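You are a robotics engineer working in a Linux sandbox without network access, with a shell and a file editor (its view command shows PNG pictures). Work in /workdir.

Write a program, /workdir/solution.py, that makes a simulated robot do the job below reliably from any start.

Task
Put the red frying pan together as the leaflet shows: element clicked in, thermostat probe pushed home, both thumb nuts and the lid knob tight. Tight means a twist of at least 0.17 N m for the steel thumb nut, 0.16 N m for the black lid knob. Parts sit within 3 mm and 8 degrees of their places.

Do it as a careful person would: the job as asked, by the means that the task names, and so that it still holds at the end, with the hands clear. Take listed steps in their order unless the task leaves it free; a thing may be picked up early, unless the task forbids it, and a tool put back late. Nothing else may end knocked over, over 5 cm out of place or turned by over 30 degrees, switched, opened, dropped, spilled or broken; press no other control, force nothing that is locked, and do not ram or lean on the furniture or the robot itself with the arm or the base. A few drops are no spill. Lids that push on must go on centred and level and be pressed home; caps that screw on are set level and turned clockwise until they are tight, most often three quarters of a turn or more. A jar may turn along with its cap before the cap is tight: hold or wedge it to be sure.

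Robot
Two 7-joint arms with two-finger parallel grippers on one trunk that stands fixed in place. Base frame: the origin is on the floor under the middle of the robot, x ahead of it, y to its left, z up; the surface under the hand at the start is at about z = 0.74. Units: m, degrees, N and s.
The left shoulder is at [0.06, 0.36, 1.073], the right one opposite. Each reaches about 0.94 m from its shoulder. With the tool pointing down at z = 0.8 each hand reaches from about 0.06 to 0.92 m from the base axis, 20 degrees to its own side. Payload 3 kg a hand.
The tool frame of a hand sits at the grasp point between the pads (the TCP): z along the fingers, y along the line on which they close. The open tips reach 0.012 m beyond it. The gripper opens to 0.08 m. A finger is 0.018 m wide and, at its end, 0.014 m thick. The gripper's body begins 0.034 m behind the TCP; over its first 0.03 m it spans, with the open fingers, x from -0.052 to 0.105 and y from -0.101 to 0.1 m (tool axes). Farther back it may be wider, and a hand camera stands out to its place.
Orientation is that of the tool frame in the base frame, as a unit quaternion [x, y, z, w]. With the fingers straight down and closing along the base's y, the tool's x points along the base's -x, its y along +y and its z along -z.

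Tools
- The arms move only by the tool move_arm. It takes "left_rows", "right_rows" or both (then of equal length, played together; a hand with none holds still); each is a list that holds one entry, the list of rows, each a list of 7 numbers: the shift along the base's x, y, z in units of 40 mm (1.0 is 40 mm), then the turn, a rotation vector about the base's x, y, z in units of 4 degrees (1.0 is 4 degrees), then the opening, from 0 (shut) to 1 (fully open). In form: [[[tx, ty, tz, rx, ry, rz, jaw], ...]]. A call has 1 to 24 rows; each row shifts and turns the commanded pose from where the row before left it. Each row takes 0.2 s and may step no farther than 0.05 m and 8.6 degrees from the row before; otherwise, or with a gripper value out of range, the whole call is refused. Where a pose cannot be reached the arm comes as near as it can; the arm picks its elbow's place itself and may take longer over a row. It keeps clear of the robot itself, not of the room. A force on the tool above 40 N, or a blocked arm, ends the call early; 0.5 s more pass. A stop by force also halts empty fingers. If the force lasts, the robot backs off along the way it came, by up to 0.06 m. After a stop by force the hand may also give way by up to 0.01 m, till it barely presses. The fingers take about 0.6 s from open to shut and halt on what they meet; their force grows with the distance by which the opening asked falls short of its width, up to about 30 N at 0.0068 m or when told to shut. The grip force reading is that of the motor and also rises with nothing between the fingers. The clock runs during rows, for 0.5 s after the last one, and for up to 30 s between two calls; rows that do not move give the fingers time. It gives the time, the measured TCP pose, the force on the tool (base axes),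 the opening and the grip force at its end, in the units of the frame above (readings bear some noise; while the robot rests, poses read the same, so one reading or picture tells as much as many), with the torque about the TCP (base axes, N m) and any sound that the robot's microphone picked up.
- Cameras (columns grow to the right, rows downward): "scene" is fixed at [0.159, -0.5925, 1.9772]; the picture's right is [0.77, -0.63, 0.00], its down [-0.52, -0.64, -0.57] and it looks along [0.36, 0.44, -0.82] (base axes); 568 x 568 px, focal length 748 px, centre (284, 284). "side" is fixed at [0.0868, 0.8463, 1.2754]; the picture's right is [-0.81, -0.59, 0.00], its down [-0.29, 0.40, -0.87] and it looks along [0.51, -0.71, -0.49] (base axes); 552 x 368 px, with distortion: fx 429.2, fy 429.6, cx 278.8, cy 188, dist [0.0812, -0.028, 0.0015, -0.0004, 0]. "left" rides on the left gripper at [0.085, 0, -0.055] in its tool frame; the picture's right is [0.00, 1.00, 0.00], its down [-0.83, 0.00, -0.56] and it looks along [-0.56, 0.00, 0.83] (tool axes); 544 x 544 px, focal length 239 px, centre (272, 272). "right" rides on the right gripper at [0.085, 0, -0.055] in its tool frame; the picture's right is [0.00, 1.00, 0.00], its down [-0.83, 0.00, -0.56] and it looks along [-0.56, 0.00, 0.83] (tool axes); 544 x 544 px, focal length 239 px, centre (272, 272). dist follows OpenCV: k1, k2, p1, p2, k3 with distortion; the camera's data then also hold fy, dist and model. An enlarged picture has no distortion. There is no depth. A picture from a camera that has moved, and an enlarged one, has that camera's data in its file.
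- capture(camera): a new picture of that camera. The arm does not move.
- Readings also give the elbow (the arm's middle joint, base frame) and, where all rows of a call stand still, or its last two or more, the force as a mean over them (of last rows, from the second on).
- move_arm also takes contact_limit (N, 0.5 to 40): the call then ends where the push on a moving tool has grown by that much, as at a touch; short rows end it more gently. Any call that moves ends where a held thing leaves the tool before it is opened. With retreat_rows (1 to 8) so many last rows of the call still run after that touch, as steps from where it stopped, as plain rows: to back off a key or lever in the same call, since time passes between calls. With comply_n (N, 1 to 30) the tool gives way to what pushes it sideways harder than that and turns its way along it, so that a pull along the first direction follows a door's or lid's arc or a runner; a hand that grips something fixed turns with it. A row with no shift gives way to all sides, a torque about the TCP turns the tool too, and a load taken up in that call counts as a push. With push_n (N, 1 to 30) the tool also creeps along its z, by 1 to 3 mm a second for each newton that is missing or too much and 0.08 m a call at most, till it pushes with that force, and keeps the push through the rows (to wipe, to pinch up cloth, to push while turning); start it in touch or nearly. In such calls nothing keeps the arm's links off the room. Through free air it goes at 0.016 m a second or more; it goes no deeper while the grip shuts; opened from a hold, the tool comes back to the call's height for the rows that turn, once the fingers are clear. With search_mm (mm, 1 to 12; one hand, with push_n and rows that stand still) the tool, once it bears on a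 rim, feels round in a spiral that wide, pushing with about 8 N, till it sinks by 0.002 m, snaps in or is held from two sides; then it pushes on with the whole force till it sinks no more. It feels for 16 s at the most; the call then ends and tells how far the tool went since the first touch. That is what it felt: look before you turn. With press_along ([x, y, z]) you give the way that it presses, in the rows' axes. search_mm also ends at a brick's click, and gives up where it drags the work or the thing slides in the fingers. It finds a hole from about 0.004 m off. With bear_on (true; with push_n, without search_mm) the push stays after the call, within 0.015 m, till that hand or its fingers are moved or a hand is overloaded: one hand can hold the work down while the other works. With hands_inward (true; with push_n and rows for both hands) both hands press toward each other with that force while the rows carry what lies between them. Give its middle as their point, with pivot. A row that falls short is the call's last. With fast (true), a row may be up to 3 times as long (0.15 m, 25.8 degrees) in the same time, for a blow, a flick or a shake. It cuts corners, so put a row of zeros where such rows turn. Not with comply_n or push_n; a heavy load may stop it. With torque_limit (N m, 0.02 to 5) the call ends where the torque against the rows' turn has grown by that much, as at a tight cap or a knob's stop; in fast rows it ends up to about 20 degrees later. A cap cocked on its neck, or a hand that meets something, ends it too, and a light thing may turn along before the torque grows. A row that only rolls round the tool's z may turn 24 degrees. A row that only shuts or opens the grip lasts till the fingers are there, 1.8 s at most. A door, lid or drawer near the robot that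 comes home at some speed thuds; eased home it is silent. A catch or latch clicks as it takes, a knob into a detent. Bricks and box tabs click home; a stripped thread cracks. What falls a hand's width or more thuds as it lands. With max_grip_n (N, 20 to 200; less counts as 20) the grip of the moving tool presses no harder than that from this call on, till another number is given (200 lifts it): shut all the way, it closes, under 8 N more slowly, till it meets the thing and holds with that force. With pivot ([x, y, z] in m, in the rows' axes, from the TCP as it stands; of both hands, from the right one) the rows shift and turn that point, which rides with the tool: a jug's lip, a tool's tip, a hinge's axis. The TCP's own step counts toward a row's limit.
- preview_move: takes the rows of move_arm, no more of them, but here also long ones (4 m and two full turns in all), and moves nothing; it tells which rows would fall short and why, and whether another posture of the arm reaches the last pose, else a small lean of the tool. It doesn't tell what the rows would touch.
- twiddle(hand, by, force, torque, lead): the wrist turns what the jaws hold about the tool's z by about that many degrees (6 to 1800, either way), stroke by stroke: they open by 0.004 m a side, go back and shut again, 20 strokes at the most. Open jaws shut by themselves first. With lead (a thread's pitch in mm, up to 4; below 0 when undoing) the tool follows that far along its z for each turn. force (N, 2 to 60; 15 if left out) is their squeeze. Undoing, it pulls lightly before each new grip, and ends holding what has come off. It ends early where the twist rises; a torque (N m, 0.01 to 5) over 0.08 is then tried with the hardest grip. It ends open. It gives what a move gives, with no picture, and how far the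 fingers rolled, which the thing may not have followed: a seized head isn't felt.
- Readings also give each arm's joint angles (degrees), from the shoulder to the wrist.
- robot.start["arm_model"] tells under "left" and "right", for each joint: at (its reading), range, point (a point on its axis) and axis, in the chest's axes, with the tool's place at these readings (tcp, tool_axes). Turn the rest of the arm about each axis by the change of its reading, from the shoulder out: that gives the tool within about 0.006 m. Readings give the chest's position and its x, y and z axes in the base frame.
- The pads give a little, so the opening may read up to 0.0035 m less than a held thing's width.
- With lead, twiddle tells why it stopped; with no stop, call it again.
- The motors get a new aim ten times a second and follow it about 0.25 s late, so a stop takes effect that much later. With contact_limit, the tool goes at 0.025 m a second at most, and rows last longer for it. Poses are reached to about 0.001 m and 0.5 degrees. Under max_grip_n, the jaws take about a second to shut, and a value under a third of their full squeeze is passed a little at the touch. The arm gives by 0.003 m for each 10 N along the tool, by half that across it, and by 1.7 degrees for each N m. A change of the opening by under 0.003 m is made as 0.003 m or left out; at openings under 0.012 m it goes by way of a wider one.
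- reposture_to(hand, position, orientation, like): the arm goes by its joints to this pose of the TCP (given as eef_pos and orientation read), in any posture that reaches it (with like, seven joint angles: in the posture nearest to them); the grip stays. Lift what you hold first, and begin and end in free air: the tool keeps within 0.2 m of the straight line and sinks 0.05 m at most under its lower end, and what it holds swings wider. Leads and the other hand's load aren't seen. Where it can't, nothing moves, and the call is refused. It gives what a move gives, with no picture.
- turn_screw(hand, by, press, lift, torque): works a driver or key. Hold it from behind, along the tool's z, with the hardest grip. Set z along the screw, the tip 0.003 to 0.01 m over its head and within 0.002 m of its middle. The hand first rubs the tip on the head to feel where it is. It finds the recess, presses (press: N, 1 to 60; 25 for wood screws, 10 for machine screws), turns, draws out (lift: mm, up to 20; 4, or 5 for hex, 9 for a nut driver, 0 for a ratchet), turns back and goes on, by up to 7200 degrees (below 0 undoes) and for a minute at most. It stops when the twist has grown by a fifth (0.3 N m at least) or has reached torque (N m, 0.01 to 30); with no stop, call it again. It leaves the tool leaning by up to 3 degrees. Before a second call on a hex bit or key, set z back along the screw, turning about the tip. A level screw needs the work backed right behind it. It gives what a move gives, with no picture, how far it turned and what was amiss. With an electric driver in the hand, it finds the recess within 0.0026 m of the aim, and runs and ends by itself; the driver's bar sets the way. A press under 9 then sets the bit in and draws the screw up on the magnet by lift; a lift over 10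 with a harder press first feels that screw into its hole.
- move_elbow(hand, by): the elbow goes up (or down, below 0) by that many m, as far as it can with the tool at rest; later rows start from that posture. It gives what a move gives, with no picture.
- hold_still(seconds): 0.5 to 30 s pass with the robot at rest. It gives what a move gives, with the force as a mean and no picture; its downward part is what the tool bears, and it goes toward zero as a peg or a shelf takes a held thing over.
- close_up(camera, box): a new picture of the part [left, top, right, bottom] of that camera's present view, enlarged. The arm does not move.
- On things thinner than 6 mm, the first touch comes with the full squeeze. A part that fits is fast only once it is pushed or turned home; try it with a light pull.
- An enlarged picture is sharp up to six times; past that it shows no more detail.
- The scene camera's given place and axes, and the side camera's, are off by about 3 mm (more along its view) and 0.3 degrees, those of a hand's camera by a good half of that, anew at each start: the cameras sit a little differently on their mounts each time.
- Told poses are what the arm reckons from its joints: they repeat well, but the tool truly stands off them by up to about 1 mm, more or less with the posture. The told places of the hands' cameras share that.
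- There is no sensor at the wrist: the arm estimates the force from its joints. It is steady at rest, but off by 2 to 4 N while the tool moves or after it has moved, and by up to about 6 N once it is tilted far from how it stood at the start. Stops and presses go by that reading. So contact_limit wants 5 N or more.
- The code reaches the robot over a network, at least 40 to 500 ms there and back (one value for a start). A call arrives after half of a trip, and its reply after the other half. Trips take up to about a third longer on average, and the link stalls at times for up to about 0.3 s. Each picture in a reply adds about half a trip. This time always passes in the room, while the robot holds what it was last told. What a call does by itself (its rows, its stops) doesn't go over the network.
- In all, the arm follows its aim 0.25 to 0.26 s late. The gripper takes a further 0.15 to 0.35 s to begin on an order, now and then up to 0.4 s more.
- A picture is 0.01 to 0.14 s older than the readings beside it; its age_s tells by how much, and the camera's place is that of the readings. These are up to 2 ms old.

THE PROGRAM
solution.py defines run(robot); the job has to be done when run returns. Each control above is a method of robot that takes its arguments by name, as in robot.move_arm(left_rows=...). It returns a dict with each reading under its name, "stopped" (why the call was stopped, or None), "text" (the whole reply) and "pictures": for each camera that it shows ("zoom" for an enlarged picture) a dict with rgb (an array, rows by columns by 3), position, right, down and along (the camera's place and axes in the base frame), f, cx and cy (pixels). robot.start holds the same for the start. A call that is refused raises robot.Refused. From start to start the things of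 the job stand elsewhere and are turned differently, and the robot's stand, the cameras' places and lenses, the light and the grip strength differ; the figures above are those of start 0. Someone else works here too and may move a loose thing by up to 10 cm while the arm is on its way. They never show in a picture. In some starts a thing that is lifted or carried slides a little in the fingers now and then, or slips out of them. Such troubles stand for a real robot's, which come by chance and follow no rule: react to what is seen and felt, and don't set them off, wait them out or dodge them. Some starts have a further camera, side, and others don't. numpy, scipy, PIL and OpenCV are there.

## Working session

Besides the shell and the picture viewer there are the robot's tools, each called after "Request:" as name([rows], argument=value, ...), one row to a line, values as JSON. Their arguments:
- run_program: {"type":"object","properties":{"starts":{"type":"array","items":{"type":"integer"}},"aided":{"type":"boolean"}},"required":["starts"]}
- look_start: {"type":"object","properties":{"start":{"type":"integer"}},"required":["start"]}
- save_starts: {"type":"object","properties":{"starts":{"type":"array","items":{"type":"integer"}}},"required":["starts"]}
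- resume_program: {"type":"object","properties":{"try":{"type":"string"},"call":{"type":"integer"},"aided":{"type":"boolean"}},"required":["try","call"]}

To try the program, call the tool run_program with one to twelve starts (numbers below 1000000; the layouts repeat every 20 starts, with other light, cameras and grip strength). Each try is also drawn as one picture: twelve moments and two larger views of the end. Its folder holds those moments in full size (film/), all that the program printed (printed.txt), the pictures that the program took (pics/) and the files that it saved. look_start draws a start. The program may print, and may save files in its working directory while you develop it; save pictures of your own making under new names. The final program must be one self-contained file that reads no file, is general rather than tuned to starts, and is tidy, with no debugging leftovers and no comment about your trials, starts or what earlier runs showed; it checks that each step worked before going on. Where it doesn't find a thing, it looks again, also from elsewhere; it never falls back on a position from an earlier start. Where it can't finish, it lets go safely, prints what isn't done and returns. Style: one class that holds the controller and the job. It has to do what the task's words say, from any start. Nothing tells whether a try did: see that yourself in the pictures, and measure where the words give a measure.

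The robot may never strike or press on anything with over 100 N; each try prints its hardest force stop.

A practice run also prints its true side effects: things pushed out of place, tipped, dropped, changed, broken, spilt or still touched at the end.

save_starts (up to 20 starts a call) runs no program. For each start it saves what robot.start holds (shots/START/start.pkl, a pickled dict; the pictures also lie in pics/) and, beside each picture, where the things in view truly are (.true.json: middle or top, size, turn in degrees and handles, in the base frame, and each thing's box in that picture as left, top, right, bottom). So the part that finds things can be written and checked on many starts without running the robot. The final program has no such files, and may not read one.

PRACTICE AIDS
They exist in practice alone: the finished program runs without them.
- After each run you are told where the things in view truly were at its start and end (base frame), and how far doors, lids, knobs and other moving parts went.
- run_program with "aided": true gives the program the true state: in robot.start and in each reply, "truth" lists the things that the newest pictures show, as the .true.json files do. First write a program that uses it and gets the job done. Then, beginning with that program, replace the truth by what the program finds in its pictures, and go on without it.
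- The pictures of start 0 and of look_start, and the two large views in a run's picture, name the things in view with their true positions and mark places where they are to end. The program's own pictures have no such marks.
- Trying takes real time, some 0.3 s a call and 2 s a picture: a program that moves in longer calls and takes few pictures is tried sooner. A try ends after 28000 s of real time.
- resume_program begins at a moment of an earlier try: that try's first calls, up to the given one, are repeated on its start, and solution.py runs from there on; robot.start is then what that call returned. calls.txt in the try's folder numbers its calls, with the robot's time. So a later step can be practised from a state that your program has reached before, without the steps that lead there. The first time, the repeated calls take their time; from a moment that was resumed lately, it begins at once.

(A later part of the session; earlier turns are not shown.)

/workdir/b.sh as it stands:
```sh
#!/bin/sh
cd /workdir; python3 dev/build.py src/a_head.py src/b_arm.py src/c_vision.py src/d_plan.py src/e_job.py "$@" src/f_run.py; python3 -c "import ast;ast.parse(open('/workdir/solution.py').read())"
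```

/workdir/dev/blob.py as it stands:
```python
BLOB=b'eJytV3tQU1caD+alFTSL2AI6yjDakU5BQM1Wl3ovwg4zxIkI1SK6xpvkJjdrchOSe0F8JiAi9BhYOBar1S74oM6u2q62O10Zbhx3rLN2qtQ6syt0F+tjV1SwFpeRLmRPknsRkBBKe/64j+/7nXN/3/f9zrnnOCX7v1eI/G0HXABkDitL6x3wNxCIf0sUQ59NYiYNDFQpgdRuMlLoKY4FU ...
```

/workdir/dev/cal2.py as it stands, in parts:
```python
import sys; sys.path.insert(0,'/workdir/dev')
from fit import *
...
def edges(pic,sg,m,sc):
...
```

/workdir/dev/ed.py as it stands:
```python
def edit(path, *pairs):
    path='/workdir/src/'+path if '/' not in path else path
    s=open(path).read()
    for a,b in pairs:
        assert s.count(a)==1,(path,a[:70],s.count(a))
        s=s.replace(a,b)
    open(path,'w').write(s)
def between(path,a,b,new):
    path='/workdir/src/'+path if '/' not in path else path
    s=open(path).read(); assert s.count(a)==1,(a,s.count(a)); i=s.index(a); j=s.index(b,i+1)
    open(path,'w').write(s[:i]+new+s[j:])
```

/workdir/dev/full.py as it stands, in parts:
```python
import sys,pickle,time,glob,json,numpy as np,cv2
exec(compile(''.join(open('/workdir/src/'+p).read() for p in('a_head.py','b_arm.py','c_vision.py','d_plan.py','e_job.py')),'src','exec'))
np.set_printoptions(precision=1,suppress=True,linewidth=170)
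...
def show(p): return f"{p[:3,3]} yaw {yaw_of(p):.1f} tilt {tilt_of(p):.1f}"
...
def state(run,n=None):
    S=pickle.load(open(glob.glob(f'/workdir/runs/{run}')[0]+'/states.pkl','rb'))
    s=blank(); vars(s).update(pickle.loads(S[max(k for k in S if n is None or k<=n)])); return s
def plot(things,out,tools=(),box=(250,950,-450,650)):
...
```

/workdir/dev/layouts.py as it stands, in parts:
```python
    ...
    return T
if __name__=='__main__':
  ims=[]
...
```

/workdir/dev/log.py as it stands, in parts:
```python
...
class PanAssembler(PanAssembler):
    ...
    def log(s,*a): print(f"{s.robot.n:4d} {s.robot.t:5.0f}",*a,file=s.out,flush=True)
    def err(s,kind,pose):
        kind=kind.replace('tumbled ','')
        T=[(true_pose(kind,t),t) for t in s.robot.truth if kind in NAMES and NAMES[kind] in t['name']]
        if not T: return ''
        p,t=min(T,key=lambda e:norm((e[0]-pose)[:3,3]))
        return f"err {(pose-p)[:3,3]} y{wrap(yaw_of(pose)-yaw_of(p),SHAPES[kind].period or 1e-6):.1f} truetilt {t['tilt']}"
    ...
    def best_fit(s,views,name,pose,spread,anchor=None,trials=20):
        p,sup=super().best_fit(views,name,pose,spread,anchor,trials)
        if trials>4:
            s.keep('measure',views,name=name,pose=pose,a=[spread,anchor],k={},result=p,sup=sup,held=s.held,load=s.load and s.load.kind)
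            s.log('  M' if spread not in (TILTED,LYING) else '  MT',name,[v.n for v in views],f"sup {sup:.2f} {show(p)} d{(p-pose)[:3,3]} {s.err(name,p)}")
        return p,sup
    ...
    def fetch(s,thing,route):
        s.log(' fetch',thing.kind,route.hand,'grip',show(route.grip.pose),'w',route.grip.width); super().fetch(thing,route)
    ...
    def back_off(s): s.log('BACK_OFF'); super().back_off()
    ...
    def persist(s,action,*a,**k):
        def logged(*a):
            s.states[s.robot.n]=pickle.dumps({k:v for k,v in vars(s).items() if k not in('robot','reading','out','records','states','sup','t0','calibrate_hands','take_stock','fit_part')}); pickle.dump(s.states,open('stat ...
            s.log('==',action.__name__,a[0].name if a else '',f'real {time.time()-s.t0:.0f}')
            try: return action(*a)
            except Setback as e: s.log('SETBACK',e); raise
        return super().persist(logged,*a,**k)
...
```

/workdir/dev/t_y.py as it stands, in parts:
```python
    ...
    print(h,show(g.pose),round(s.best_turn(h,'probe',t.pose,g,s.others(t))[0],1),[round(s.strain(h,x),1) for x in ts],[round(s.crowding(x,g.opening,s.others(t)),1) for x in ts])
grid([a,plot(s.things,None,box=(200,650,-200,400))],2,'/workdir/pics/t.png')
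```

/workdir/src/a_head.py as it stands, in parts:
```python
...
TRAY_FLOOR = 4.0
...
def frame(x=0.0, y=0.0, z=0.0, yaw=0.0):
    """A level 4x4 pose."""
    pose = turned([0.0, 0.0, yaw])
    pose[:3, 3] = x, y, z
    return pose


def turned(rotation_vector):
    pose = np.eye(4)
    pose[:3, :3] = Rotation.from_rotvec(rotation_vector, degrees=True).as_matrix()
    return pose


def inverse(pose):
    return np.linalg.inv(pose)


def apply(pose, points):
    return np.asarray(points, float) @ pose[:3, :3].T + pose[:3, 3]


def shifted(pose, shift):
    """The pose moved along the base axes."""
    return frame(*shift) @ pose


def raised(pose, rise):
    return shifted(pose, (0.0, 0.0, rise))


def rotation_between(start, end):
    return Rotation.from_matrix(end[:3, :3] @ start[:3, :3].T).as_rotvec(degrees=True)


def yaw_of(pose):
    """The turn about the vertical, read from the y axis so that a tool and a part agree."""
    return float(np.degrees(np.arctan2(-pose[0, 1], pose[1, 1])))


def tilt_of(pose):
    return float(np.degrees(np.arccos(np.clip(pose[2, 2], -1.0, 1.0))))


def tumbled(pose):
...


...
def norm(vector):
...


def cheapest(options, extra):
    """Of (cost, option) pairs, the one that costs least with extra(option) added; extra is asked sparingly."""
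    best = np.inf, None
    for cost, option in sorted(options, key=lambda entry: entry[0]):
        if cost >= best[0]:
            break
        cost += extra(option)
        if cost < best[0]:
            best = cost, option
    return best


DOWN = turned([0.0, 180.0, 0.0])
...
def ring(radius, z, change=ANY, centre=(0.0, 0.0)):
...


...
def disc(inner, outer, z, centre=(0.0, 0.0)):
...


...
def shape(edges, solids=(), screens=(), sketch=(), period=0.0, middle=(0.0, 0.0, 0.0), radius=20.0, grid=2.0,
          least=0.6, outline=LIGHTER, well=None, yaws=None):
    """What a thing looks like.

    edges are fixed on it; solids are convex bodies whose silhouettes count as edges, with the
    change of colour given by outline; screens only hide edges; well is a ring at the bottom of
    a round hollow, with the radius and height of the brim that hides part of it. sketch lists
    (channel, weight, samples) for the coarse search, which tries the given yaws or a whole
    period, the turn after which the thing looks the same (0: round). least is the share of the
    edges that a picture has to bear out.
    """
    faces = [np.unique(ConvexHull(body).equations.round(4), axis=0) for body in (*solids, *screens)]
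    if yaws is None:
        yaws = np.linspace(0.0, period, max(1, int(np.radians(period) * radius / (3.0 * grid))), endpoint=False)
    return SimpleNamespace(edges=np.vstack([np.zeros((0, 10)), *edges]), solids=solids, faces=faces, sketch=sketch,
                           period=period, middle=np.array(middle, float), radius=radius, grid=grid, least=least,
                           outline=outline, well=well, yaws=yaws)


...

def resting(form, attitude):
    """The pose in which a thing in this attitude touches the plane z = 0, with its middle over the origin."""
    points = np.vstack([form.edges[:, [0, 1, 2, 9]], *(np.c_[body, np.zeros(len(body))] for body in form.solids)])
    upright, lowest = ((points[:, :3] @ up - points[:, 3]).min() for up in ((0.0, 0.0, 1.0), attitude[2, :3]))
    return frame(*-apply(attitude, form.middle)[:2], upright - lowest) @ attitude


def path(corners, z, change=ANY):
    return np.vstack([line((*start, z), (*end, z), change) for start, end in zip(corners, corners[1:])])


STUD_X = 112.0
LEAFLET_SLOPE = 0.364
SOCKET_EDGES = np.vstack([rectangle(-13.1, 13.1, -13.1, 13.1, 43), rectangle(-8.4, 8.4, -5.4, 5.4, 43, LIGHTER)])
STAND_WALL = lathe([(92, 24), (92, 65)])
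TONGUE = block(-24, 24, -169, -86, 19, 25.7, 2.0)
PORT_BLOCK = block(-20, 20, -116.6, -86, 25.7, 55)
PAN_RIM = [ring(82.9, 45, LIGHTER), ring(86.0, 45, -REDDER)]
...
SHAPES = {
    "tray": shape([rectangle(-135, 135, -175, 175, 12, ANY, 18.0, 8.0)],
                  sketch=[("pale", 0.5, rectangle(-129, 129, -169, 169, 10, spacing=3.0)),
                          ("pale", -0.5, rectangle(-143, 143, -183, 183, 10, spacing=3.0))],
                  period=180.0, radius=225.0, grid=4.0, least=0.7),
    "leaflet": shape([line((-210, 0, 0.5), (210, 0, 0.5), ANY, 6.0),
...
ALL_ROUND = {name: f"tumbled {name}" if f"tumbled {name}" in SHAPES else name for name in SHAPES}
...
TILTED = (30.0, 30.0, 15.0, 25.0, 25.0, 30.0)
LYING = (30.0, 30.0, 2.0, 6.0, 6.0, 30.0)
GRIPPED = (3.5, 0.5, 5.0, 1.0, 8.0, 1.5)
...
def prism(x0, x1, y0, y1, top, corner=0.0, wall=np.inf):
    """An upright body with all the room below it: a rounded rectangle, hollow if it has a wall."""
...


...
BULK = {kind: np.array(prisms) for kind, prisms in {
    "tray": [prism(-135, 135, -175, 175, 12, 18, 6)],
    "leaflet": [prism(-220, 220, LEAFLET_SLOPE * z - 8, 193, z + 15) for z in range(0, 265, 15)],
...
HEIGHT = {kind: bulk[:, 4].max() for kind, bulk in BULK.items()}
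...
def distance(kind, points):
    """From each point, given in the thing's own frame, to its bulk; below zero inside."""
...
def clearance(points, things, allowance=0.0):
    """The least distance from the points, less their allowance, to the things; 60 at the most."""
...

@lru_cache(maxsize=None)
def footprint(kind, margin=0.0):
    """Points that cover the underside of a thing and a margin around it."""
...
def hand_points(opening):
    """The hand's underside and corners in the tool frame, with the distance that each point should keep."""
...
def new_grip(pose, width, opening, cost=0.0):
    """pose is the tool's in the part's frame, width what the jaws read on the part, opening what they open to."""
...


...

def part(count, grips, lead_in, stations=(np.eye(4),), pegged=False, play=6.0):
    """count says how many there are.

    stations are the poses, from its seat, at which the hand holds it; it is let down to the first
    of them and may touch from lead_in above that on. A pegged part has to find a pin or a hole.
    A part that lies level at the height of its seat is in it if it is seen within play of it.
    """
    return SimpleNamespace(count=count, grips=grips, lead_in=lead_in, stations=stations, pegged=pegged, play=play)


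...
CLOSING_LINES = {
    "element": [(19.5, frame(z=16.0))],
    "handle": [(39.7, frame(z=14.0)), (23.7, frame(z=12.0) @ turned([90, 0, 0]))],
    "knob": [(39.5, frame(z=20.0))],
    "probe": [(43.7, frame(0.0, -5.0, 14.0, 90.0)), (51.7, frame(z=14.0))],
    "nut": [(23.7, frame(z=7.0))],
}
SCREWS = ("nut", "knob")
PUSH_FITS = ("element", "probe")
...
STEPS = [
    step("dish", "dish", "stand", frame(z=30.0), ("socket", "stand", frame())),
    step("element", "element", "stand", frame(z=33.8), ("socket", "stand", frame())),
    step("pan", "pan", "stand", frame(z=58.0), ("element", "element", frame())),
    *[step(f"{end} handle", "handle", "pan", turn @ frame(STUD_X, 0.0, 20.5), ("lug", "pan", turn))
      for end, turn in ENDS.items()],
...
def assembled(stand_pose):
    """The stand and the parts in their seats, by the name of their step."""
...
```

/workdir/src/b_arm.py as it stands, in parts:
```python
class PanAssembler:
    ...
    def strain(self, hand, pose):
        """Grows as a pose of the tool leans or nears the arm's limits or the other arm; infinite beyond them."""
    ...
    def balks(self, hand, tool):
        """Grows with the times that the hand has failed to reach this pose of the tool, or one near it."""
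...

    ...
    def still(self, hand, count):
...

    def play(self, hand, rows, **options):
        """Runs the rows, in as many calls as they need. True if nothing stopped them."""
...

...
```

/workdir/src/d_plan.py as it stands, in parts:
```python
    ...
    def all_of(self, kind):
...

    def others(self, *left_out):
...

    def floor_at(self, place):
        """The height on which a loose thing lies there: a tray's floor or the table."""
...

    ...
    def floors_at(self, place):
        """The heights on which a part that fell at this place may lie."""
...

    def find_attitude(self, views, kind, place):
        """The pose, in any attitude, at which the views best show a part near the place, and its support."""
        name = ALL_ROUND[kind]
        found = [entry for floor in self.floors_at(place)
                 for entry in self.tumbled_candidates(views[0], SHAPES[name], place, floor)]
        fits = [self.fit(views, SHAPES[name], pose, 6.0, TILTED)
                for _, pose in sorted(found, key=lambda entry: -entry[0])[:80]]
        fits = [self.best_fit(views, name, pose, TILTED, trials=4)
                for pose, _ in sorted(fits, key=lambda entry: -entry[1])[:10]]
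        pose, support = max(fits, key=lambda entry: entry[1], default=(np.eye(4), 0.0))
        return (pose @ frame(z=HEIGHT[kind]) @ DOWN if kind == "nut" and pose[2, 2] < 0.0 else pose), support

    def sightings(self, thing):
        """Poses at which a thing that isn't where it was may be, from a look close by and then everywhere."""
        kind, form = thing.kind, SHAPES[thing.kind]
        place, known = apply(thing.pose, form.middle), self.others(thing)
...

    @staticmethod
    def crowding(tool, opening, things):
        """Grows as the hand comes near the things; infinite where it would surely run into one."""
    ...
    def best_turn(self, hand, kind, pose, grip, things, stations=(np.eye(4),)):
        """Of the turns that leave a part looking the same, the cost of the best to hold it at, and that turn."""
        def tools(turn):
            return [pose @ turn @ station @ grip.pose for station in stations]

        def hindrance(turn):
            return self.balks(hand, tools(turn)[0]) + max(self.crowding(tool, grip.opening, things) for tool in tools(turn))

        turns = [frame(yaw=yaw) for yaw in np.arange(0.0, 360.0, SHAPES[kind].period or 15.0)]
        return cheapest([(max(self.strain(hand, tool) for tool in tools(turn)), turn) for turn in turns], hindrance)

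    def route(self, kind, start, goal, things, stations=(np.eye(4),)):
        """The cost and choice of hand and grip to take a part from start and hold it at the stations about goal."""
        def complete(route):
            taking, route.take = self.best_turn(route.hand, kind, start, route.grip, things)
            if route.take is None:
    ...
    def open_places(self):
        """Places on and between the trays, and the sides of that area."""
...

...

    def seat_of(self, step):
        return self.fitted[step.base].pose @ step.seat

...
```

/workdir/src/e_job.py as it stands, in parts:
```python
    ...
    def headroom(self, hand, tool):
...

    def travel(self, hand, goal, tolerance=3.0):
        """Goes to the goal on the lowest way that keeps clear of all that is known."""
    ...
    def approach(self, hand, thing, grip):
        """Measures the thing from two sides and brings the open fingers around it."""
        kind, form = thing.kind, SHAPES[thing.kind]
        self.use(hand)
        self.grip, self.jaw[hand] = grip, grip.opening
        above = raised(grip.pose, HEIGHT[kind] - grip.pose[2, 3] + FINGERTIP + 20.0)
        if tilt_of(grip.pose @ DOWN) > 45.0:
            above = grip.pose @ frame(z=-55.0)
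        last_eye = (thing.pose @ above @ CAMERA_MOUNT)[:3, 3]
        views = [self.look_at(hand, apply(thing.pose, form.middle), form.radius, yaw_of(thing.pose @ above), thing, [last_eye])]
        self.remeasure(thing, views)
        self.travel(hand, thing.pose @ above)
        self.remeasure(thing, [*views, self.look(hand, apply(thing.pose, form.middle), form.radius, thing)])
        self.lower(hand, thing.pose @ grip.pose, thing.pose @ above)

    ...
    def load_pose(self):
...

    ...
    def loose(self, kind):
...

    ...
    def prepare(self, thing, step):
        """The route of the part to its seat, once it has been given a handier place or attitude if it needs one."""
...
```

```bash
cd /workdir && cp -r src /tmp/src_050 && cat > /tmp/e2.py <<'E'
import sys; sys.path.insert(0,'/workdir/dev')
from ed import *
edit('a_head.py',
('''    return SimpleNamespace(edges=np.vstack([np.zeros((0, 10)), *edges]), solids=solids, faces=faces, sketch=sketch,
''','''    edges = np.vstack([np.zeros((0, 10)), *edges])
    balls = np.vstack([edges[:, [0, 1, 2, 9]], *(np.c_[body, np.zeros(len(body))] for body in solids)])
    return SimpleNamespace(edges=edges, solids=solids, faces=faces, balls=balls, sketch=sketch,
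'''),
('LYING = (30.0, 30.0, 2.0, 6.0, 6.0, 30.0)','LYING = (30.0, 30.0, 0.4, 5.0, 5.0, 30.0)'),
('"tray": [prism(-135, 135, -175, 175, 12, 18, 6)],','"tray": [prism(-135, 135, -175, 175, 12, 18, 6), prism(-135, 135, -175, 175, TRAY_FLOOR - 1.5, 18)],'))
between('a_head.py','def resting(form, attitude):','def path(corners','''def resting(form, attitude):
    """The pose in which a thing in this attitude touches the plane z = 0, with its middle over the origin."""
    upright, lowest = ((form.balls[:, :3] @ up - form.balls[:, 3]).min() for up in ((0.0, 0.0, 1.0), attitude[2, :3]))
    return frame(*-apply(attitude, form.middle)[:2], upright - lowest) @ turned(rotation_between(frame(), attitude))


def toppled(form, attitude):
    """The attitude into which a thing falls when it is let go in the given one: its middle sinks while it can."""
    tips = np.array([turned(4.0 * way) for way in np.vstack([np.zeros(3), ring(1.0, 0.0)[::2, :3]])])
    while True:
        heights = ((tips @ attitude)[:, 2, :3] @ (form.middle - form.balls[:, :3]).T + form.balls[:, 3]).max(axis=1)
        if heights.min() > heights[0] - 0.02:
            return attitude
        attitude = tips[heights.argmin()] @ attitude


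''')
between('a_head.py','@lru_cache(maxsize=None)\ndef side_grips','def part(count','''def releases(kind, grip):
    """The best ways to let go of a part so held on z = 0: their cost, the tool's pose and where the part comes to rest."""
    form, (points, allowance), found = SHAPES[ALL_ROUND[kind]], hand_points(grip.opening), []
    for lean, roll in product(range(-90, 40, 8), (0, -14, 14, -27, 27)):
        pose = resting(form, turned([roll, 0.0, 0.0]) @ turned([0.0, -lean, 0.0]) @ DOWN @ inverse(grip.pose))
        if (apply(pose @ grip.pose, points)[:, 2] - allowance).min() > 0.5:
            found.append((tilt_of(pose) / 10.0 + (abs(lean) + abs(roll)) / 50.0, pose))
    ways = []
    for cost, pose in sorted(found, key=lambda entry: entry[0])[:4]:
        rest = resting(form, toppled(form, pose))
        ways.append(SimpleNamespace(cost=cost + tilt_of(rest) / 10.0, tool=pose @ grip.pose, rest=rest))
    return sorted(ways, key=lambda way: way.cost)


@lru_cache(maxsize=None)
def side_grips(kind):
    """Grips from all around each line on which the jaws can close on a tumbled part, with their releases."""
    grips = []
    for (width, axis), angle, back, yaw in product(CLOSING_LINES.get(kind, ()), range(0, 360, 10), (0, 6, 17), (0, 180)):
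        grip = new_grip(axis @ turned([0.0, angle, 0.0]) @ frame(z=back, yaw=yaw) @ DOWN, width, width + 15.0, back / 12.0)
        points, pinch = apply(grip.pose, hand_points(width + 3.0)[0]), apply(grip.pose, [0.0, 0.0, 4.0])
        if distance(kind, pinch) < 0.0 < pinch[2] and np.maximum(distance(kind, points), -points[:, 2]).min() > 0.0:
            grip.releases = releases(kind, grip)
            grips += [grip] * bool(grip.releases)
    return grips


''')
edit('d_plan.py',
('''        turns = [frame(yaw=yaw) for yaw in np.arange(0.0, 360.0, SHAPES[kind].period or 15.0)]
''','''        turns = [frame(yaw=yaw) for yaw in np.arange(0.0, 360.0, SHAPES[kind].period or 15.0)]
        if tumbled(pose) and not SHAPES[kind].period:
            level = np.degrees(np.arctan2(pose[2, 1], pose[2, 0]))
            turns = [frame(yaw=level + yaw) for yaw in range(0, 360, 180 if tilt_of(pose) % 150.0 > 30.0 else 15)]
        if tumbled(pose) and kind == "nut":
            turns += [turn @ NUT_REVERSED for turn in turns]
'''),
('''        pose, support = max(fits, key=lambda entry: entry[1], default=(np.eye(4), 0.0))
        return (pose @ frame(z=HEIGHT[kind]) @ DOWN if kind == "nut" and pose[2, 2] < 0.0 else pose), support
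''','''        pose, support = max(fits, key=lambda entry: entry[1], default=(np.eye(4), 0.0))
        gap = min((floor + resting(SHAPES[name], pose)[2, 3] - pose[2, 3] for floor in self.floors_at(place)), key=abs)
        if abs(gap) < 5.0:
            pose, _ = self.best_fit(views, name, raised(pose, gap), LYING, trials=4)
        return (pose @ NUT_REVERSED if kind == "nut" and pose[2, 2] < 0.0 else pose), support
'''))
edit('a_head.py',('SCREWS = (','NUT_REVERSED = frame(z=HEIGHT["nut"]) @ DOWN\nSCREWS = ('))
between('d_plan.py','    @staticmethod\n    def restings','    def seat_of','''    def side_route(self, kind, pose, things, grips):
        """The cost and choice of hand and grip to take a tumbled part so that it can be let go nearly upright."""
        def taking(route):
            cost, route.take = self.best_turn(route.hand, kind, pose, route.grip, things)
            return cost

        return cheapest([(grip.cost + grip.releases[0].cost, SimpleNamespace(hand=hand, grip=grip))
                         for hand in HANDS for grip in grips], taking)

    def righting(self, thing):
        """How to take a tumbled part, and the pose of the tool in which it is let go again.

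        If that doesn't yet set it upright, it is left where the next turn has room.
        """
        kind, things = thing.kind, self.others(thing)
        _, route = self.side_route(kind, thing.pose, things, side_grips(kind))
        if route is None:
            return None, None

        def effort(option):
            way, spot = option
            tool = spot @ way.tool
            cost = self.strain(route.hand, tool) + self.balks(route.hand, tool) + self.crowding(tool, route.grip.opening, things)
            if cost == np.inf or not tumbled(way.rest):
                return cost
            useful = [grip for grip in side_grips(kind) if tilt_of(grip.releases[0].rest) < tilt_of(way.rest) - 45.0]
            least = min((grip.cost + grip.releases[0].cost for grip in useful), default=0.0)
            return cost + np.clip(self.side_route(kind, spot @ way.rest, things, useful)[0] - least - 6.0, 0.0, 12.0)

        room = disc(0.0, SHAPES[kind].radius + 12.0, 0.0)[::7]
        places = [(clearance(room + place + (0.0, 0.0, 15.0), things), place) for place in self.open_places()[0][::2]
                  if clearance(room + place, things) > 0.0]
        options = [(way.cost + 0.004 * norm(place - thing.pose[:3, 3]) - 0.05 * free, (way, frame(*place, yaw)))
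                   for way in route.grip.releases for free, place in places for yaw in range(0, 360, 30)]
        _, choice = cheapest(options, effort, patience=400)
        return route, choice and choice[1] @ choice[0].tool

''')
edit('a_head.py',('''def cheapest(options, extra):
    """Of (cost, option) pairs, the one that costs least with extra(option) added; extra is asked sparingly."""
    best = np.inf, None
    for cost, option in sorted(options, key=lambda entry: entry[0]):
        if cost >= best[0]:
''','''def cheapest(options, extra, patience=np.inf):
    """Of (cost, option) pairs, the one that costs least with extra(option) added.

    extra is asked sparingly; after as many options as patience allows, the best so far will do.
    """
    best = np.inf, None
    for index, (cost, option) in enumerate(sorted(options, key=lambda entry: entry[0])):
        if cost >= best[0] or index > patience and best[0] < np.inf:
'''))
edit('e_job.py',('        if tilt_of(grip.pose @ DOWN) > 45.0:\n','        if tumbled(thing.pose):\n'))
E
python3 /tmp/e2.py; cat > dev/t_z.py <<'E'
from full import *
for kind in CLOSING_LINES:
    t=time.time(); G=side_grips(kind); print(kind,len(G),round(time.time()-t),sorted({int(round(tilt_of(g.releases[0].rest),-1)) for g in G}))
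for run,n,kind in (('050_start109',296,'nut'),('043_start66',150,'handle')):
    s=state(run,n); th=[t for t in s.all_of(kind) if tumbled(t.pose)][0]; t=time.time()
    route,tool=s.righting(th); print(run,show(th.pose),round(time.time()-t))
    if route: print(route.hand,'pick',show(th.pose@route.take@route.grip.pose),'put',tool is not None and show(tool),[(round(tilt_of(w.tool@inverse(route.grip.pose))),round(tilt_of(w.rest))) for w in route.grip.releases])
E
python3 dev/t_z.py
```

```text
element 86 1 [0, 180]
handle 260 2 [0, 160]
knob 194 2 [0, 60, 90, 180]
probe 258 2 [0, 90, 120, 130, 180]
nut 112 1 [0, 90, 180]
050_start109 [ 668.2 -124.1  750.9] yaw -179.1 tilt 87.9 1
right pick [ 668.2 -123.5  766.9] yaw 91.9 tilt 157.9 put [666.7 -77.1 766.8] yaw -60.0 tilt 146.0 [(20, 0), (28, 0), (36, 0), (38, 1)]Traceback (most recent call last):
  File "/workdir/dev/t_z.py", line 5, in <module>
    s=state(run,n); th=[t for t in s.all_of(kind) if tumbled(t.pose)][0]; t=time.time()
                       ~~~~~~~~~~~~~~~~~~~~~~~~~~~~~~~~~~~~~~~~~~~~~~^^^
IndexError: list index out of range
```

```bash
cd /workdir && python3 - <<'E'
import sys; sys.path.insert(0,'/workdir/dev')
from ed import *
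edit('a_head.py',('''    upright, lowest = ((form.balls''','''    attitude = shifted(attitude, -attitude[:3, 3])
    upright, lowest = ((form.balls'''),(' @ turned(rotation_between(frame(), attitude))',' @ attitude'))
E
grep -E "attitude|TURN_UP" runs/043_start66/log.txt | head -3 | cut -c1-150; cat > dev/t_z.py <<'E'
from full import *
def rep(s,th,label):
    t=time.time(); route,tool=s.righting(th); print(label,show(th.pose),round(time.time()-t),end=' -> ')
    if route and tool is not None:
        rel=tool@inverse(route.grip.pose); print(route.hand,'pick lean',round(180-tilt_of(th.pose@route.take@route.grip.pose)),'put lean',round(180-tilt_of(tool)),'release',round(tilt_of(rel)),'rest',round(tilt_of(toppled(SHAPES[ALL_ROUND[th.kind]],rel))),rel[:2,3])
        return frame(*apply(rel,SHAPES[th.kind].middle)[:2],s.floor_at(rel[:3,3]))@resting(SHAPES[ALL_ROUND[th.kind]],toppled(SHAPES[ALL_ROUND[th.kind]],rel))
    print('NONE',route is not None)
if __name__=='__main__':
    s=state('043_start66',170); th=[t for t in s.all_of('handle') if tumbled(t.pose)][0]; rep(s,th,'66')
    plot(s.things,'/workdir/pics/t.png')
    for kind,atts in dict(handle=[(0,160,0),(0,-90,0),(90,0,0)],knob=[(90,0,0),(180,0,0)],probe=[(0,90,0),(180,0,0),(90,0,0)],element=[(180,0,0)],nut=[(90,0,0)]).items():
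        for a in atts:
            s=state('050_start109',63); form=SHAPES[ALL_ROUND[kind]]; th=s.all_of(kind)[0]
            s.things=[t for t in s.things if t is th or t.kind in('tray','stand','leaflet')]
            th.pose=frame(480,-250,744,30)@resting(form,toppled(form,turned(a)))
            for k in range(3):
                th.pose=rep(s,th,kind if k==0 else '    ')
                if th.pose is None or not tumbled(th.pose): break
E
python3 dev/t_z.py
```

```text
Traceback (most recent call last):
  File "/workdir/dev/t_z.py", line 9, in <module>
    s=state('043_start66',170); th=[t for t in s.all_of('handle') if tumbled(t.pose)][0]; rep(s,th,'66')
                                   ~~~~~~~~~~~~~~~~~~~~~~~~~~~~~~~~~~~~~~~~~~~~~~~~~~^^^
IndexError: list index out of range
```

```bash
cd /workdir && grep -n "043_start66" dev/*.py | head -3 | cut -c1-220; python3 - <<'E'
import json,glob
f=sorted(glob.glob('/workdir/runs/043_start66/pics/*.true.json'))
print(len(f))
E
grep -E "handle" runs/043_start66/log.txt | grep "truetilt 16" | head -2 | cut -c1-170; cat dev/t_y.py | head -12
```

```text
dev/t_x.py:9:r=[r for r in records('043_start66') if r['n']==145 and r['what']=='measure'][0]
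dev/t_x.py:10:s=state('043_start66'); views=[revive('043_start66',m) for m in r['views']]
dev/t_y.py:2:s=state('043_start66'); s.balked=[]
0
 141   308   find handle 1 ['[492.2  50.4 741.1] y-36.8 t0.0 err [3.1 2.  2.1] y-3.8 truetilt 162']
 145   315   M handle [143, 145] sup 0.36 [493.2  49.3 747.2] y-33.2 t0.0 d[ 1.  -1.1  6.2] err [4.1 0.9 8.2] y-0.2 truetilt 162
from full import *
s=state('043_start66'); s.balked=[]
t=max(s.all_of('handle'),key=lambda t:t.pose[0,3]); t.pose=frame(492.6,52,768.4,146.5)@turned([0,162.6,0])
print(apply(t.pose,[[44,0,7],[16,0,24],[-16,0,24]]))
t.pose=frame(492.6,52,768.4,146.5)@turned([0,-162.6,0])
print(apply(t.pose,[[44,0,7],[16,0,24],[-16,0,24]]))
things=s.others(t)
for g in side_grips('handle'):
    tool=t.pose@g.pose
    if tilt_of(tool@DOWN)<32 and g.cost<.6: print(g.width,g.cost,show(tool),[round(s.strain(h,tool),1) for h in HANDS],s.crowding(tool,g.opening,things),s.crowding(tool,g.opening,[]),[(round(c,1),round(tilt_of(x@inverse(g.pose))),round(tilt_of(x@DOWN))) for c,x in s.restings('handle',g)[:1]])
a=plot(s.things,None,box=(300,750,-200,400))
s=state('043_start75'); s.balked=[]; st=STEPS[9]; t=s.loose('probe')[0]; print(show(t.pose),show(s.seat_of(st)))
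```

```bash
cd /workdir && sed -i "s/s=state('043_start66',170); th=\[t for t in s.all_of('handle') if tumbled(t.pose)\]\[0\];/s=state('043_start66'); s.balked=[]; th=max(s.all_of('handle'),key=lambda t:t.pose[0,3]); th.pose=frame(492.6,52,768.4,146.5)@turned([0,162.6,0]);/" dev/t_z.py && python3 dev/t_z.py
```

```text
66 [492.6  52.  768.4] yaw 146.5 tilt 162.6 7 -> left pick lean 7 put lean 74 release 96 rest 160 [597.5  99. ]
handle [ 489.4 -244.6  772. ] yaw 30.0 tilt 160.0 1 -> left pick lean 30 put lean 74 release 56 rest 0 [351.3 -42.1]
handle [ 493.  -242.5  760. ] yaw 30.0 tilt 90.0 0 -> left pick lean 50 put lean 30 release 10 rest 2 [ 498.2 -274.4]
handle [ 473.1 -257.7  772.6] yaw -132.5 tilt 158.6 1 -> right pick lean 9 put lean 82 release 68 rest 0 [ 478.8 -230. ]
knob [ 471.  -234.4  764. ] yaw 120.0 tilt 90.0 1 -> right pick lean 30 put lean 58 release 2 rest 2 [350.7 -19.9]
knob [ 480.  -250.   771.5] yaw -150.0 tilt 180.0 10 -> left pick lean 20 put lean 50 release 110 rest 89 [351.3 -37.1]
     [351.7 -38.2 759.7] yaw -88.9 tilt 89.2 0 -> right pick lean 29 put lean 30 release 30 rest 2 [359.1 -24.7]
probe [ 462.7 -260.   766.7] yaw 30.0 tilt 90.0 2 -> left pick lean 30 put lean 50 release 10 rest 2 [ 502.3 -219.9]
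probe [ 480.  -250.   779.3] yaw -150.0 tilt 180.0 0 -> left pick lean 20 put lean 82 release 78 rest 2 [ 488.3 -228. ]
probe [ 470.  -232.7  770.8] yaw 30.0 tilt 90.0 0 -> right pick lean 30 put lean 42 release 18 rest 2 [ 464.4 -234.8]
element [ 480. -250.  766.] yaw -150.0 tilt 180.0 1 -> left pick lean 20 put lean 74 release 86 rest 2 [ 491.5 -226.2]
nut [ 476.5 -243.9  756. ] yaw 120.0 tilt 90.0 1 -> right pick lean 30 put lean 34 release 26 rest 2 [349.7 -17.5]
```

```bash
cd /workdir && cat > dev/e5.py <<'E'

class PanAssembler(PanAssembler):
    def seat_of(s, step): return assembled(s.fitted['stand'].pose)[step.name].pose
    def fling(s, step):
        rng = s.rng; thing = s.subject = min(s.loose(step.kind), key=lambda t: tumbled(t.pose) + rng.random() * .5)
        route = s.prepare(thing, step); hand = route.hand; start = thing.pose[:3, 3].copy()
        s.fetch(thing, route)
        for _ in range(200):
            place = start + rng.uniform(0.1, 0.8) * (s.seat_of(step)[:3, 3] - start) + np.r_[rng.normal(0, 25, 2), 0]
            tool = frame(*place[:2], rng.uniform(830, 880), yaw_of(s.tool(hand))) @ turned([rng.uniform(-30, 30), rng.uniform(-60, 60), 0]) @ DOWN
            if s.headroom(hand, tool) > 22 and s.strain(hand, tool) < 3 and tilt_of(tool @ s.held) > 35 and place[0] > 360 and norm((place - s.fitted['stand'].pose[:3, 3])[:2]) > 125: break
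        else: tool = raised(s.tool(hand), 40) @ turned([0, 35, 0])
        s.travel(hand, tool); s.log('FLING', step.kind, show(s.load_pose()))
        s.jaw[hand] = 80.; s.play(hand, s.still(hand, 8))
        x, y, _ = s.load_pose()[:3, 3]
        thing.pose = frame(x, y, s.floor_at((x, y, 0.0)), yaw_of(s.load_pose())); thing.missed, s.load = True, None
        s.unsettled = True
    def recover(s, step):
        thing = s.subject
        route = s.prepare(thing, step); s.fetch(thing, route)
        s.log('RECOVERED', step.kind, s.err(step.kind, s.load_pose()), 'held tilt', round(tilt_of(s.load_pose())))
        s.back_off(); thing.missed = False; thing.pose = frame(*thing.pose[:2, 3], s.floor_at(thing.pose[:3, 3]), yaw_of(thing.pose))
    def work(s):
        s.rng = np.random.default_rng(int(abs(s.reading['right_eef_pos'][1]) * 1e6) + int(s.robot.start['pictures']['left']['rgb'].sum() % 9973))
        if 'BLOB' in globals():
            import base64, zlib
            vars(s).update(pickle.loads(zlib.decompress(base64.b64decode(BLOB))))
            s.persist(s.recover, [x for x in STEPS if x.kind == s.subject.kind][0], tries=5); s.log('END'); return
        s.persist(s.calibrate_hands, tries=2); s.persist(s.take_stock, tries=2)
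        for kind in s.rng.permutation(KINDS)[:COUNT]:
            step = [x for x in STEPS if x.kind == kind][0]
            if time.time() - s.t0 > 1700: break
            try:
                s.persist(s.fling, step, tries=2); s.persist(s.recover, step, tries=5)
            except Setback as e:
                s.log('LOST', kind, e); s.subject.missed = False
            except Exception: s.log(traceback.format_exc()); raise
        s.log('END', f'real {time.time()-s.t0:.0f}')
KINDS, COUNT = ['nut', 'handle', 'knob', 'probe', 'element', 'handle'], 4
E
cat > f.sh <<'E'
#!/bin/sh
# usage: f.sh BATCH : summary of a drop experiment
for d in /workdir/runs/$1_*; do echo "## $(basename $d)"; grep -E "FLING|RECOVERED|LOST|SETBACK|Traceback|TURN_UP|turned up|attitude|set_aside|NUDGE" $d/log.txt | sed -E 's/^ +//; s/ +/ /g' | python3 -c "
import sys,re
out=''
for l in sys.stdin:
    w=l.split(); n=w[0]; tt=re.search(r'truetilt (\d+)',l); tt=tt and tt.group(1); t=re.search(r' t(\d+)\.',l); t=t and t.group(1)
    if w[2]=='FLING': out+=f'\n {n} {w[3]}:'
    elif w[2]=='attitude': out+=f' att{t}/{tt}({w[-2]})'
    elif w[2]=='TURN_UP': out+=f' TU@{n}'
    elif w[2]=='turned': out+=f' ->{w[4][0]}{t}/{tt}'
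    elif w[2]=='RECOVERED': out+=f' OK/{tt}'
    elif w[2]=='SETBACK': out+=f' !{n}['+' '.join(w[4:])[:34]+']'
    else: out+=' '+w[2]
print(out.strip('\n'))"; done
E
chmod +x f.sh; ./b.sh dev/log.py dev/e5.py
```

```text
(no output)
```

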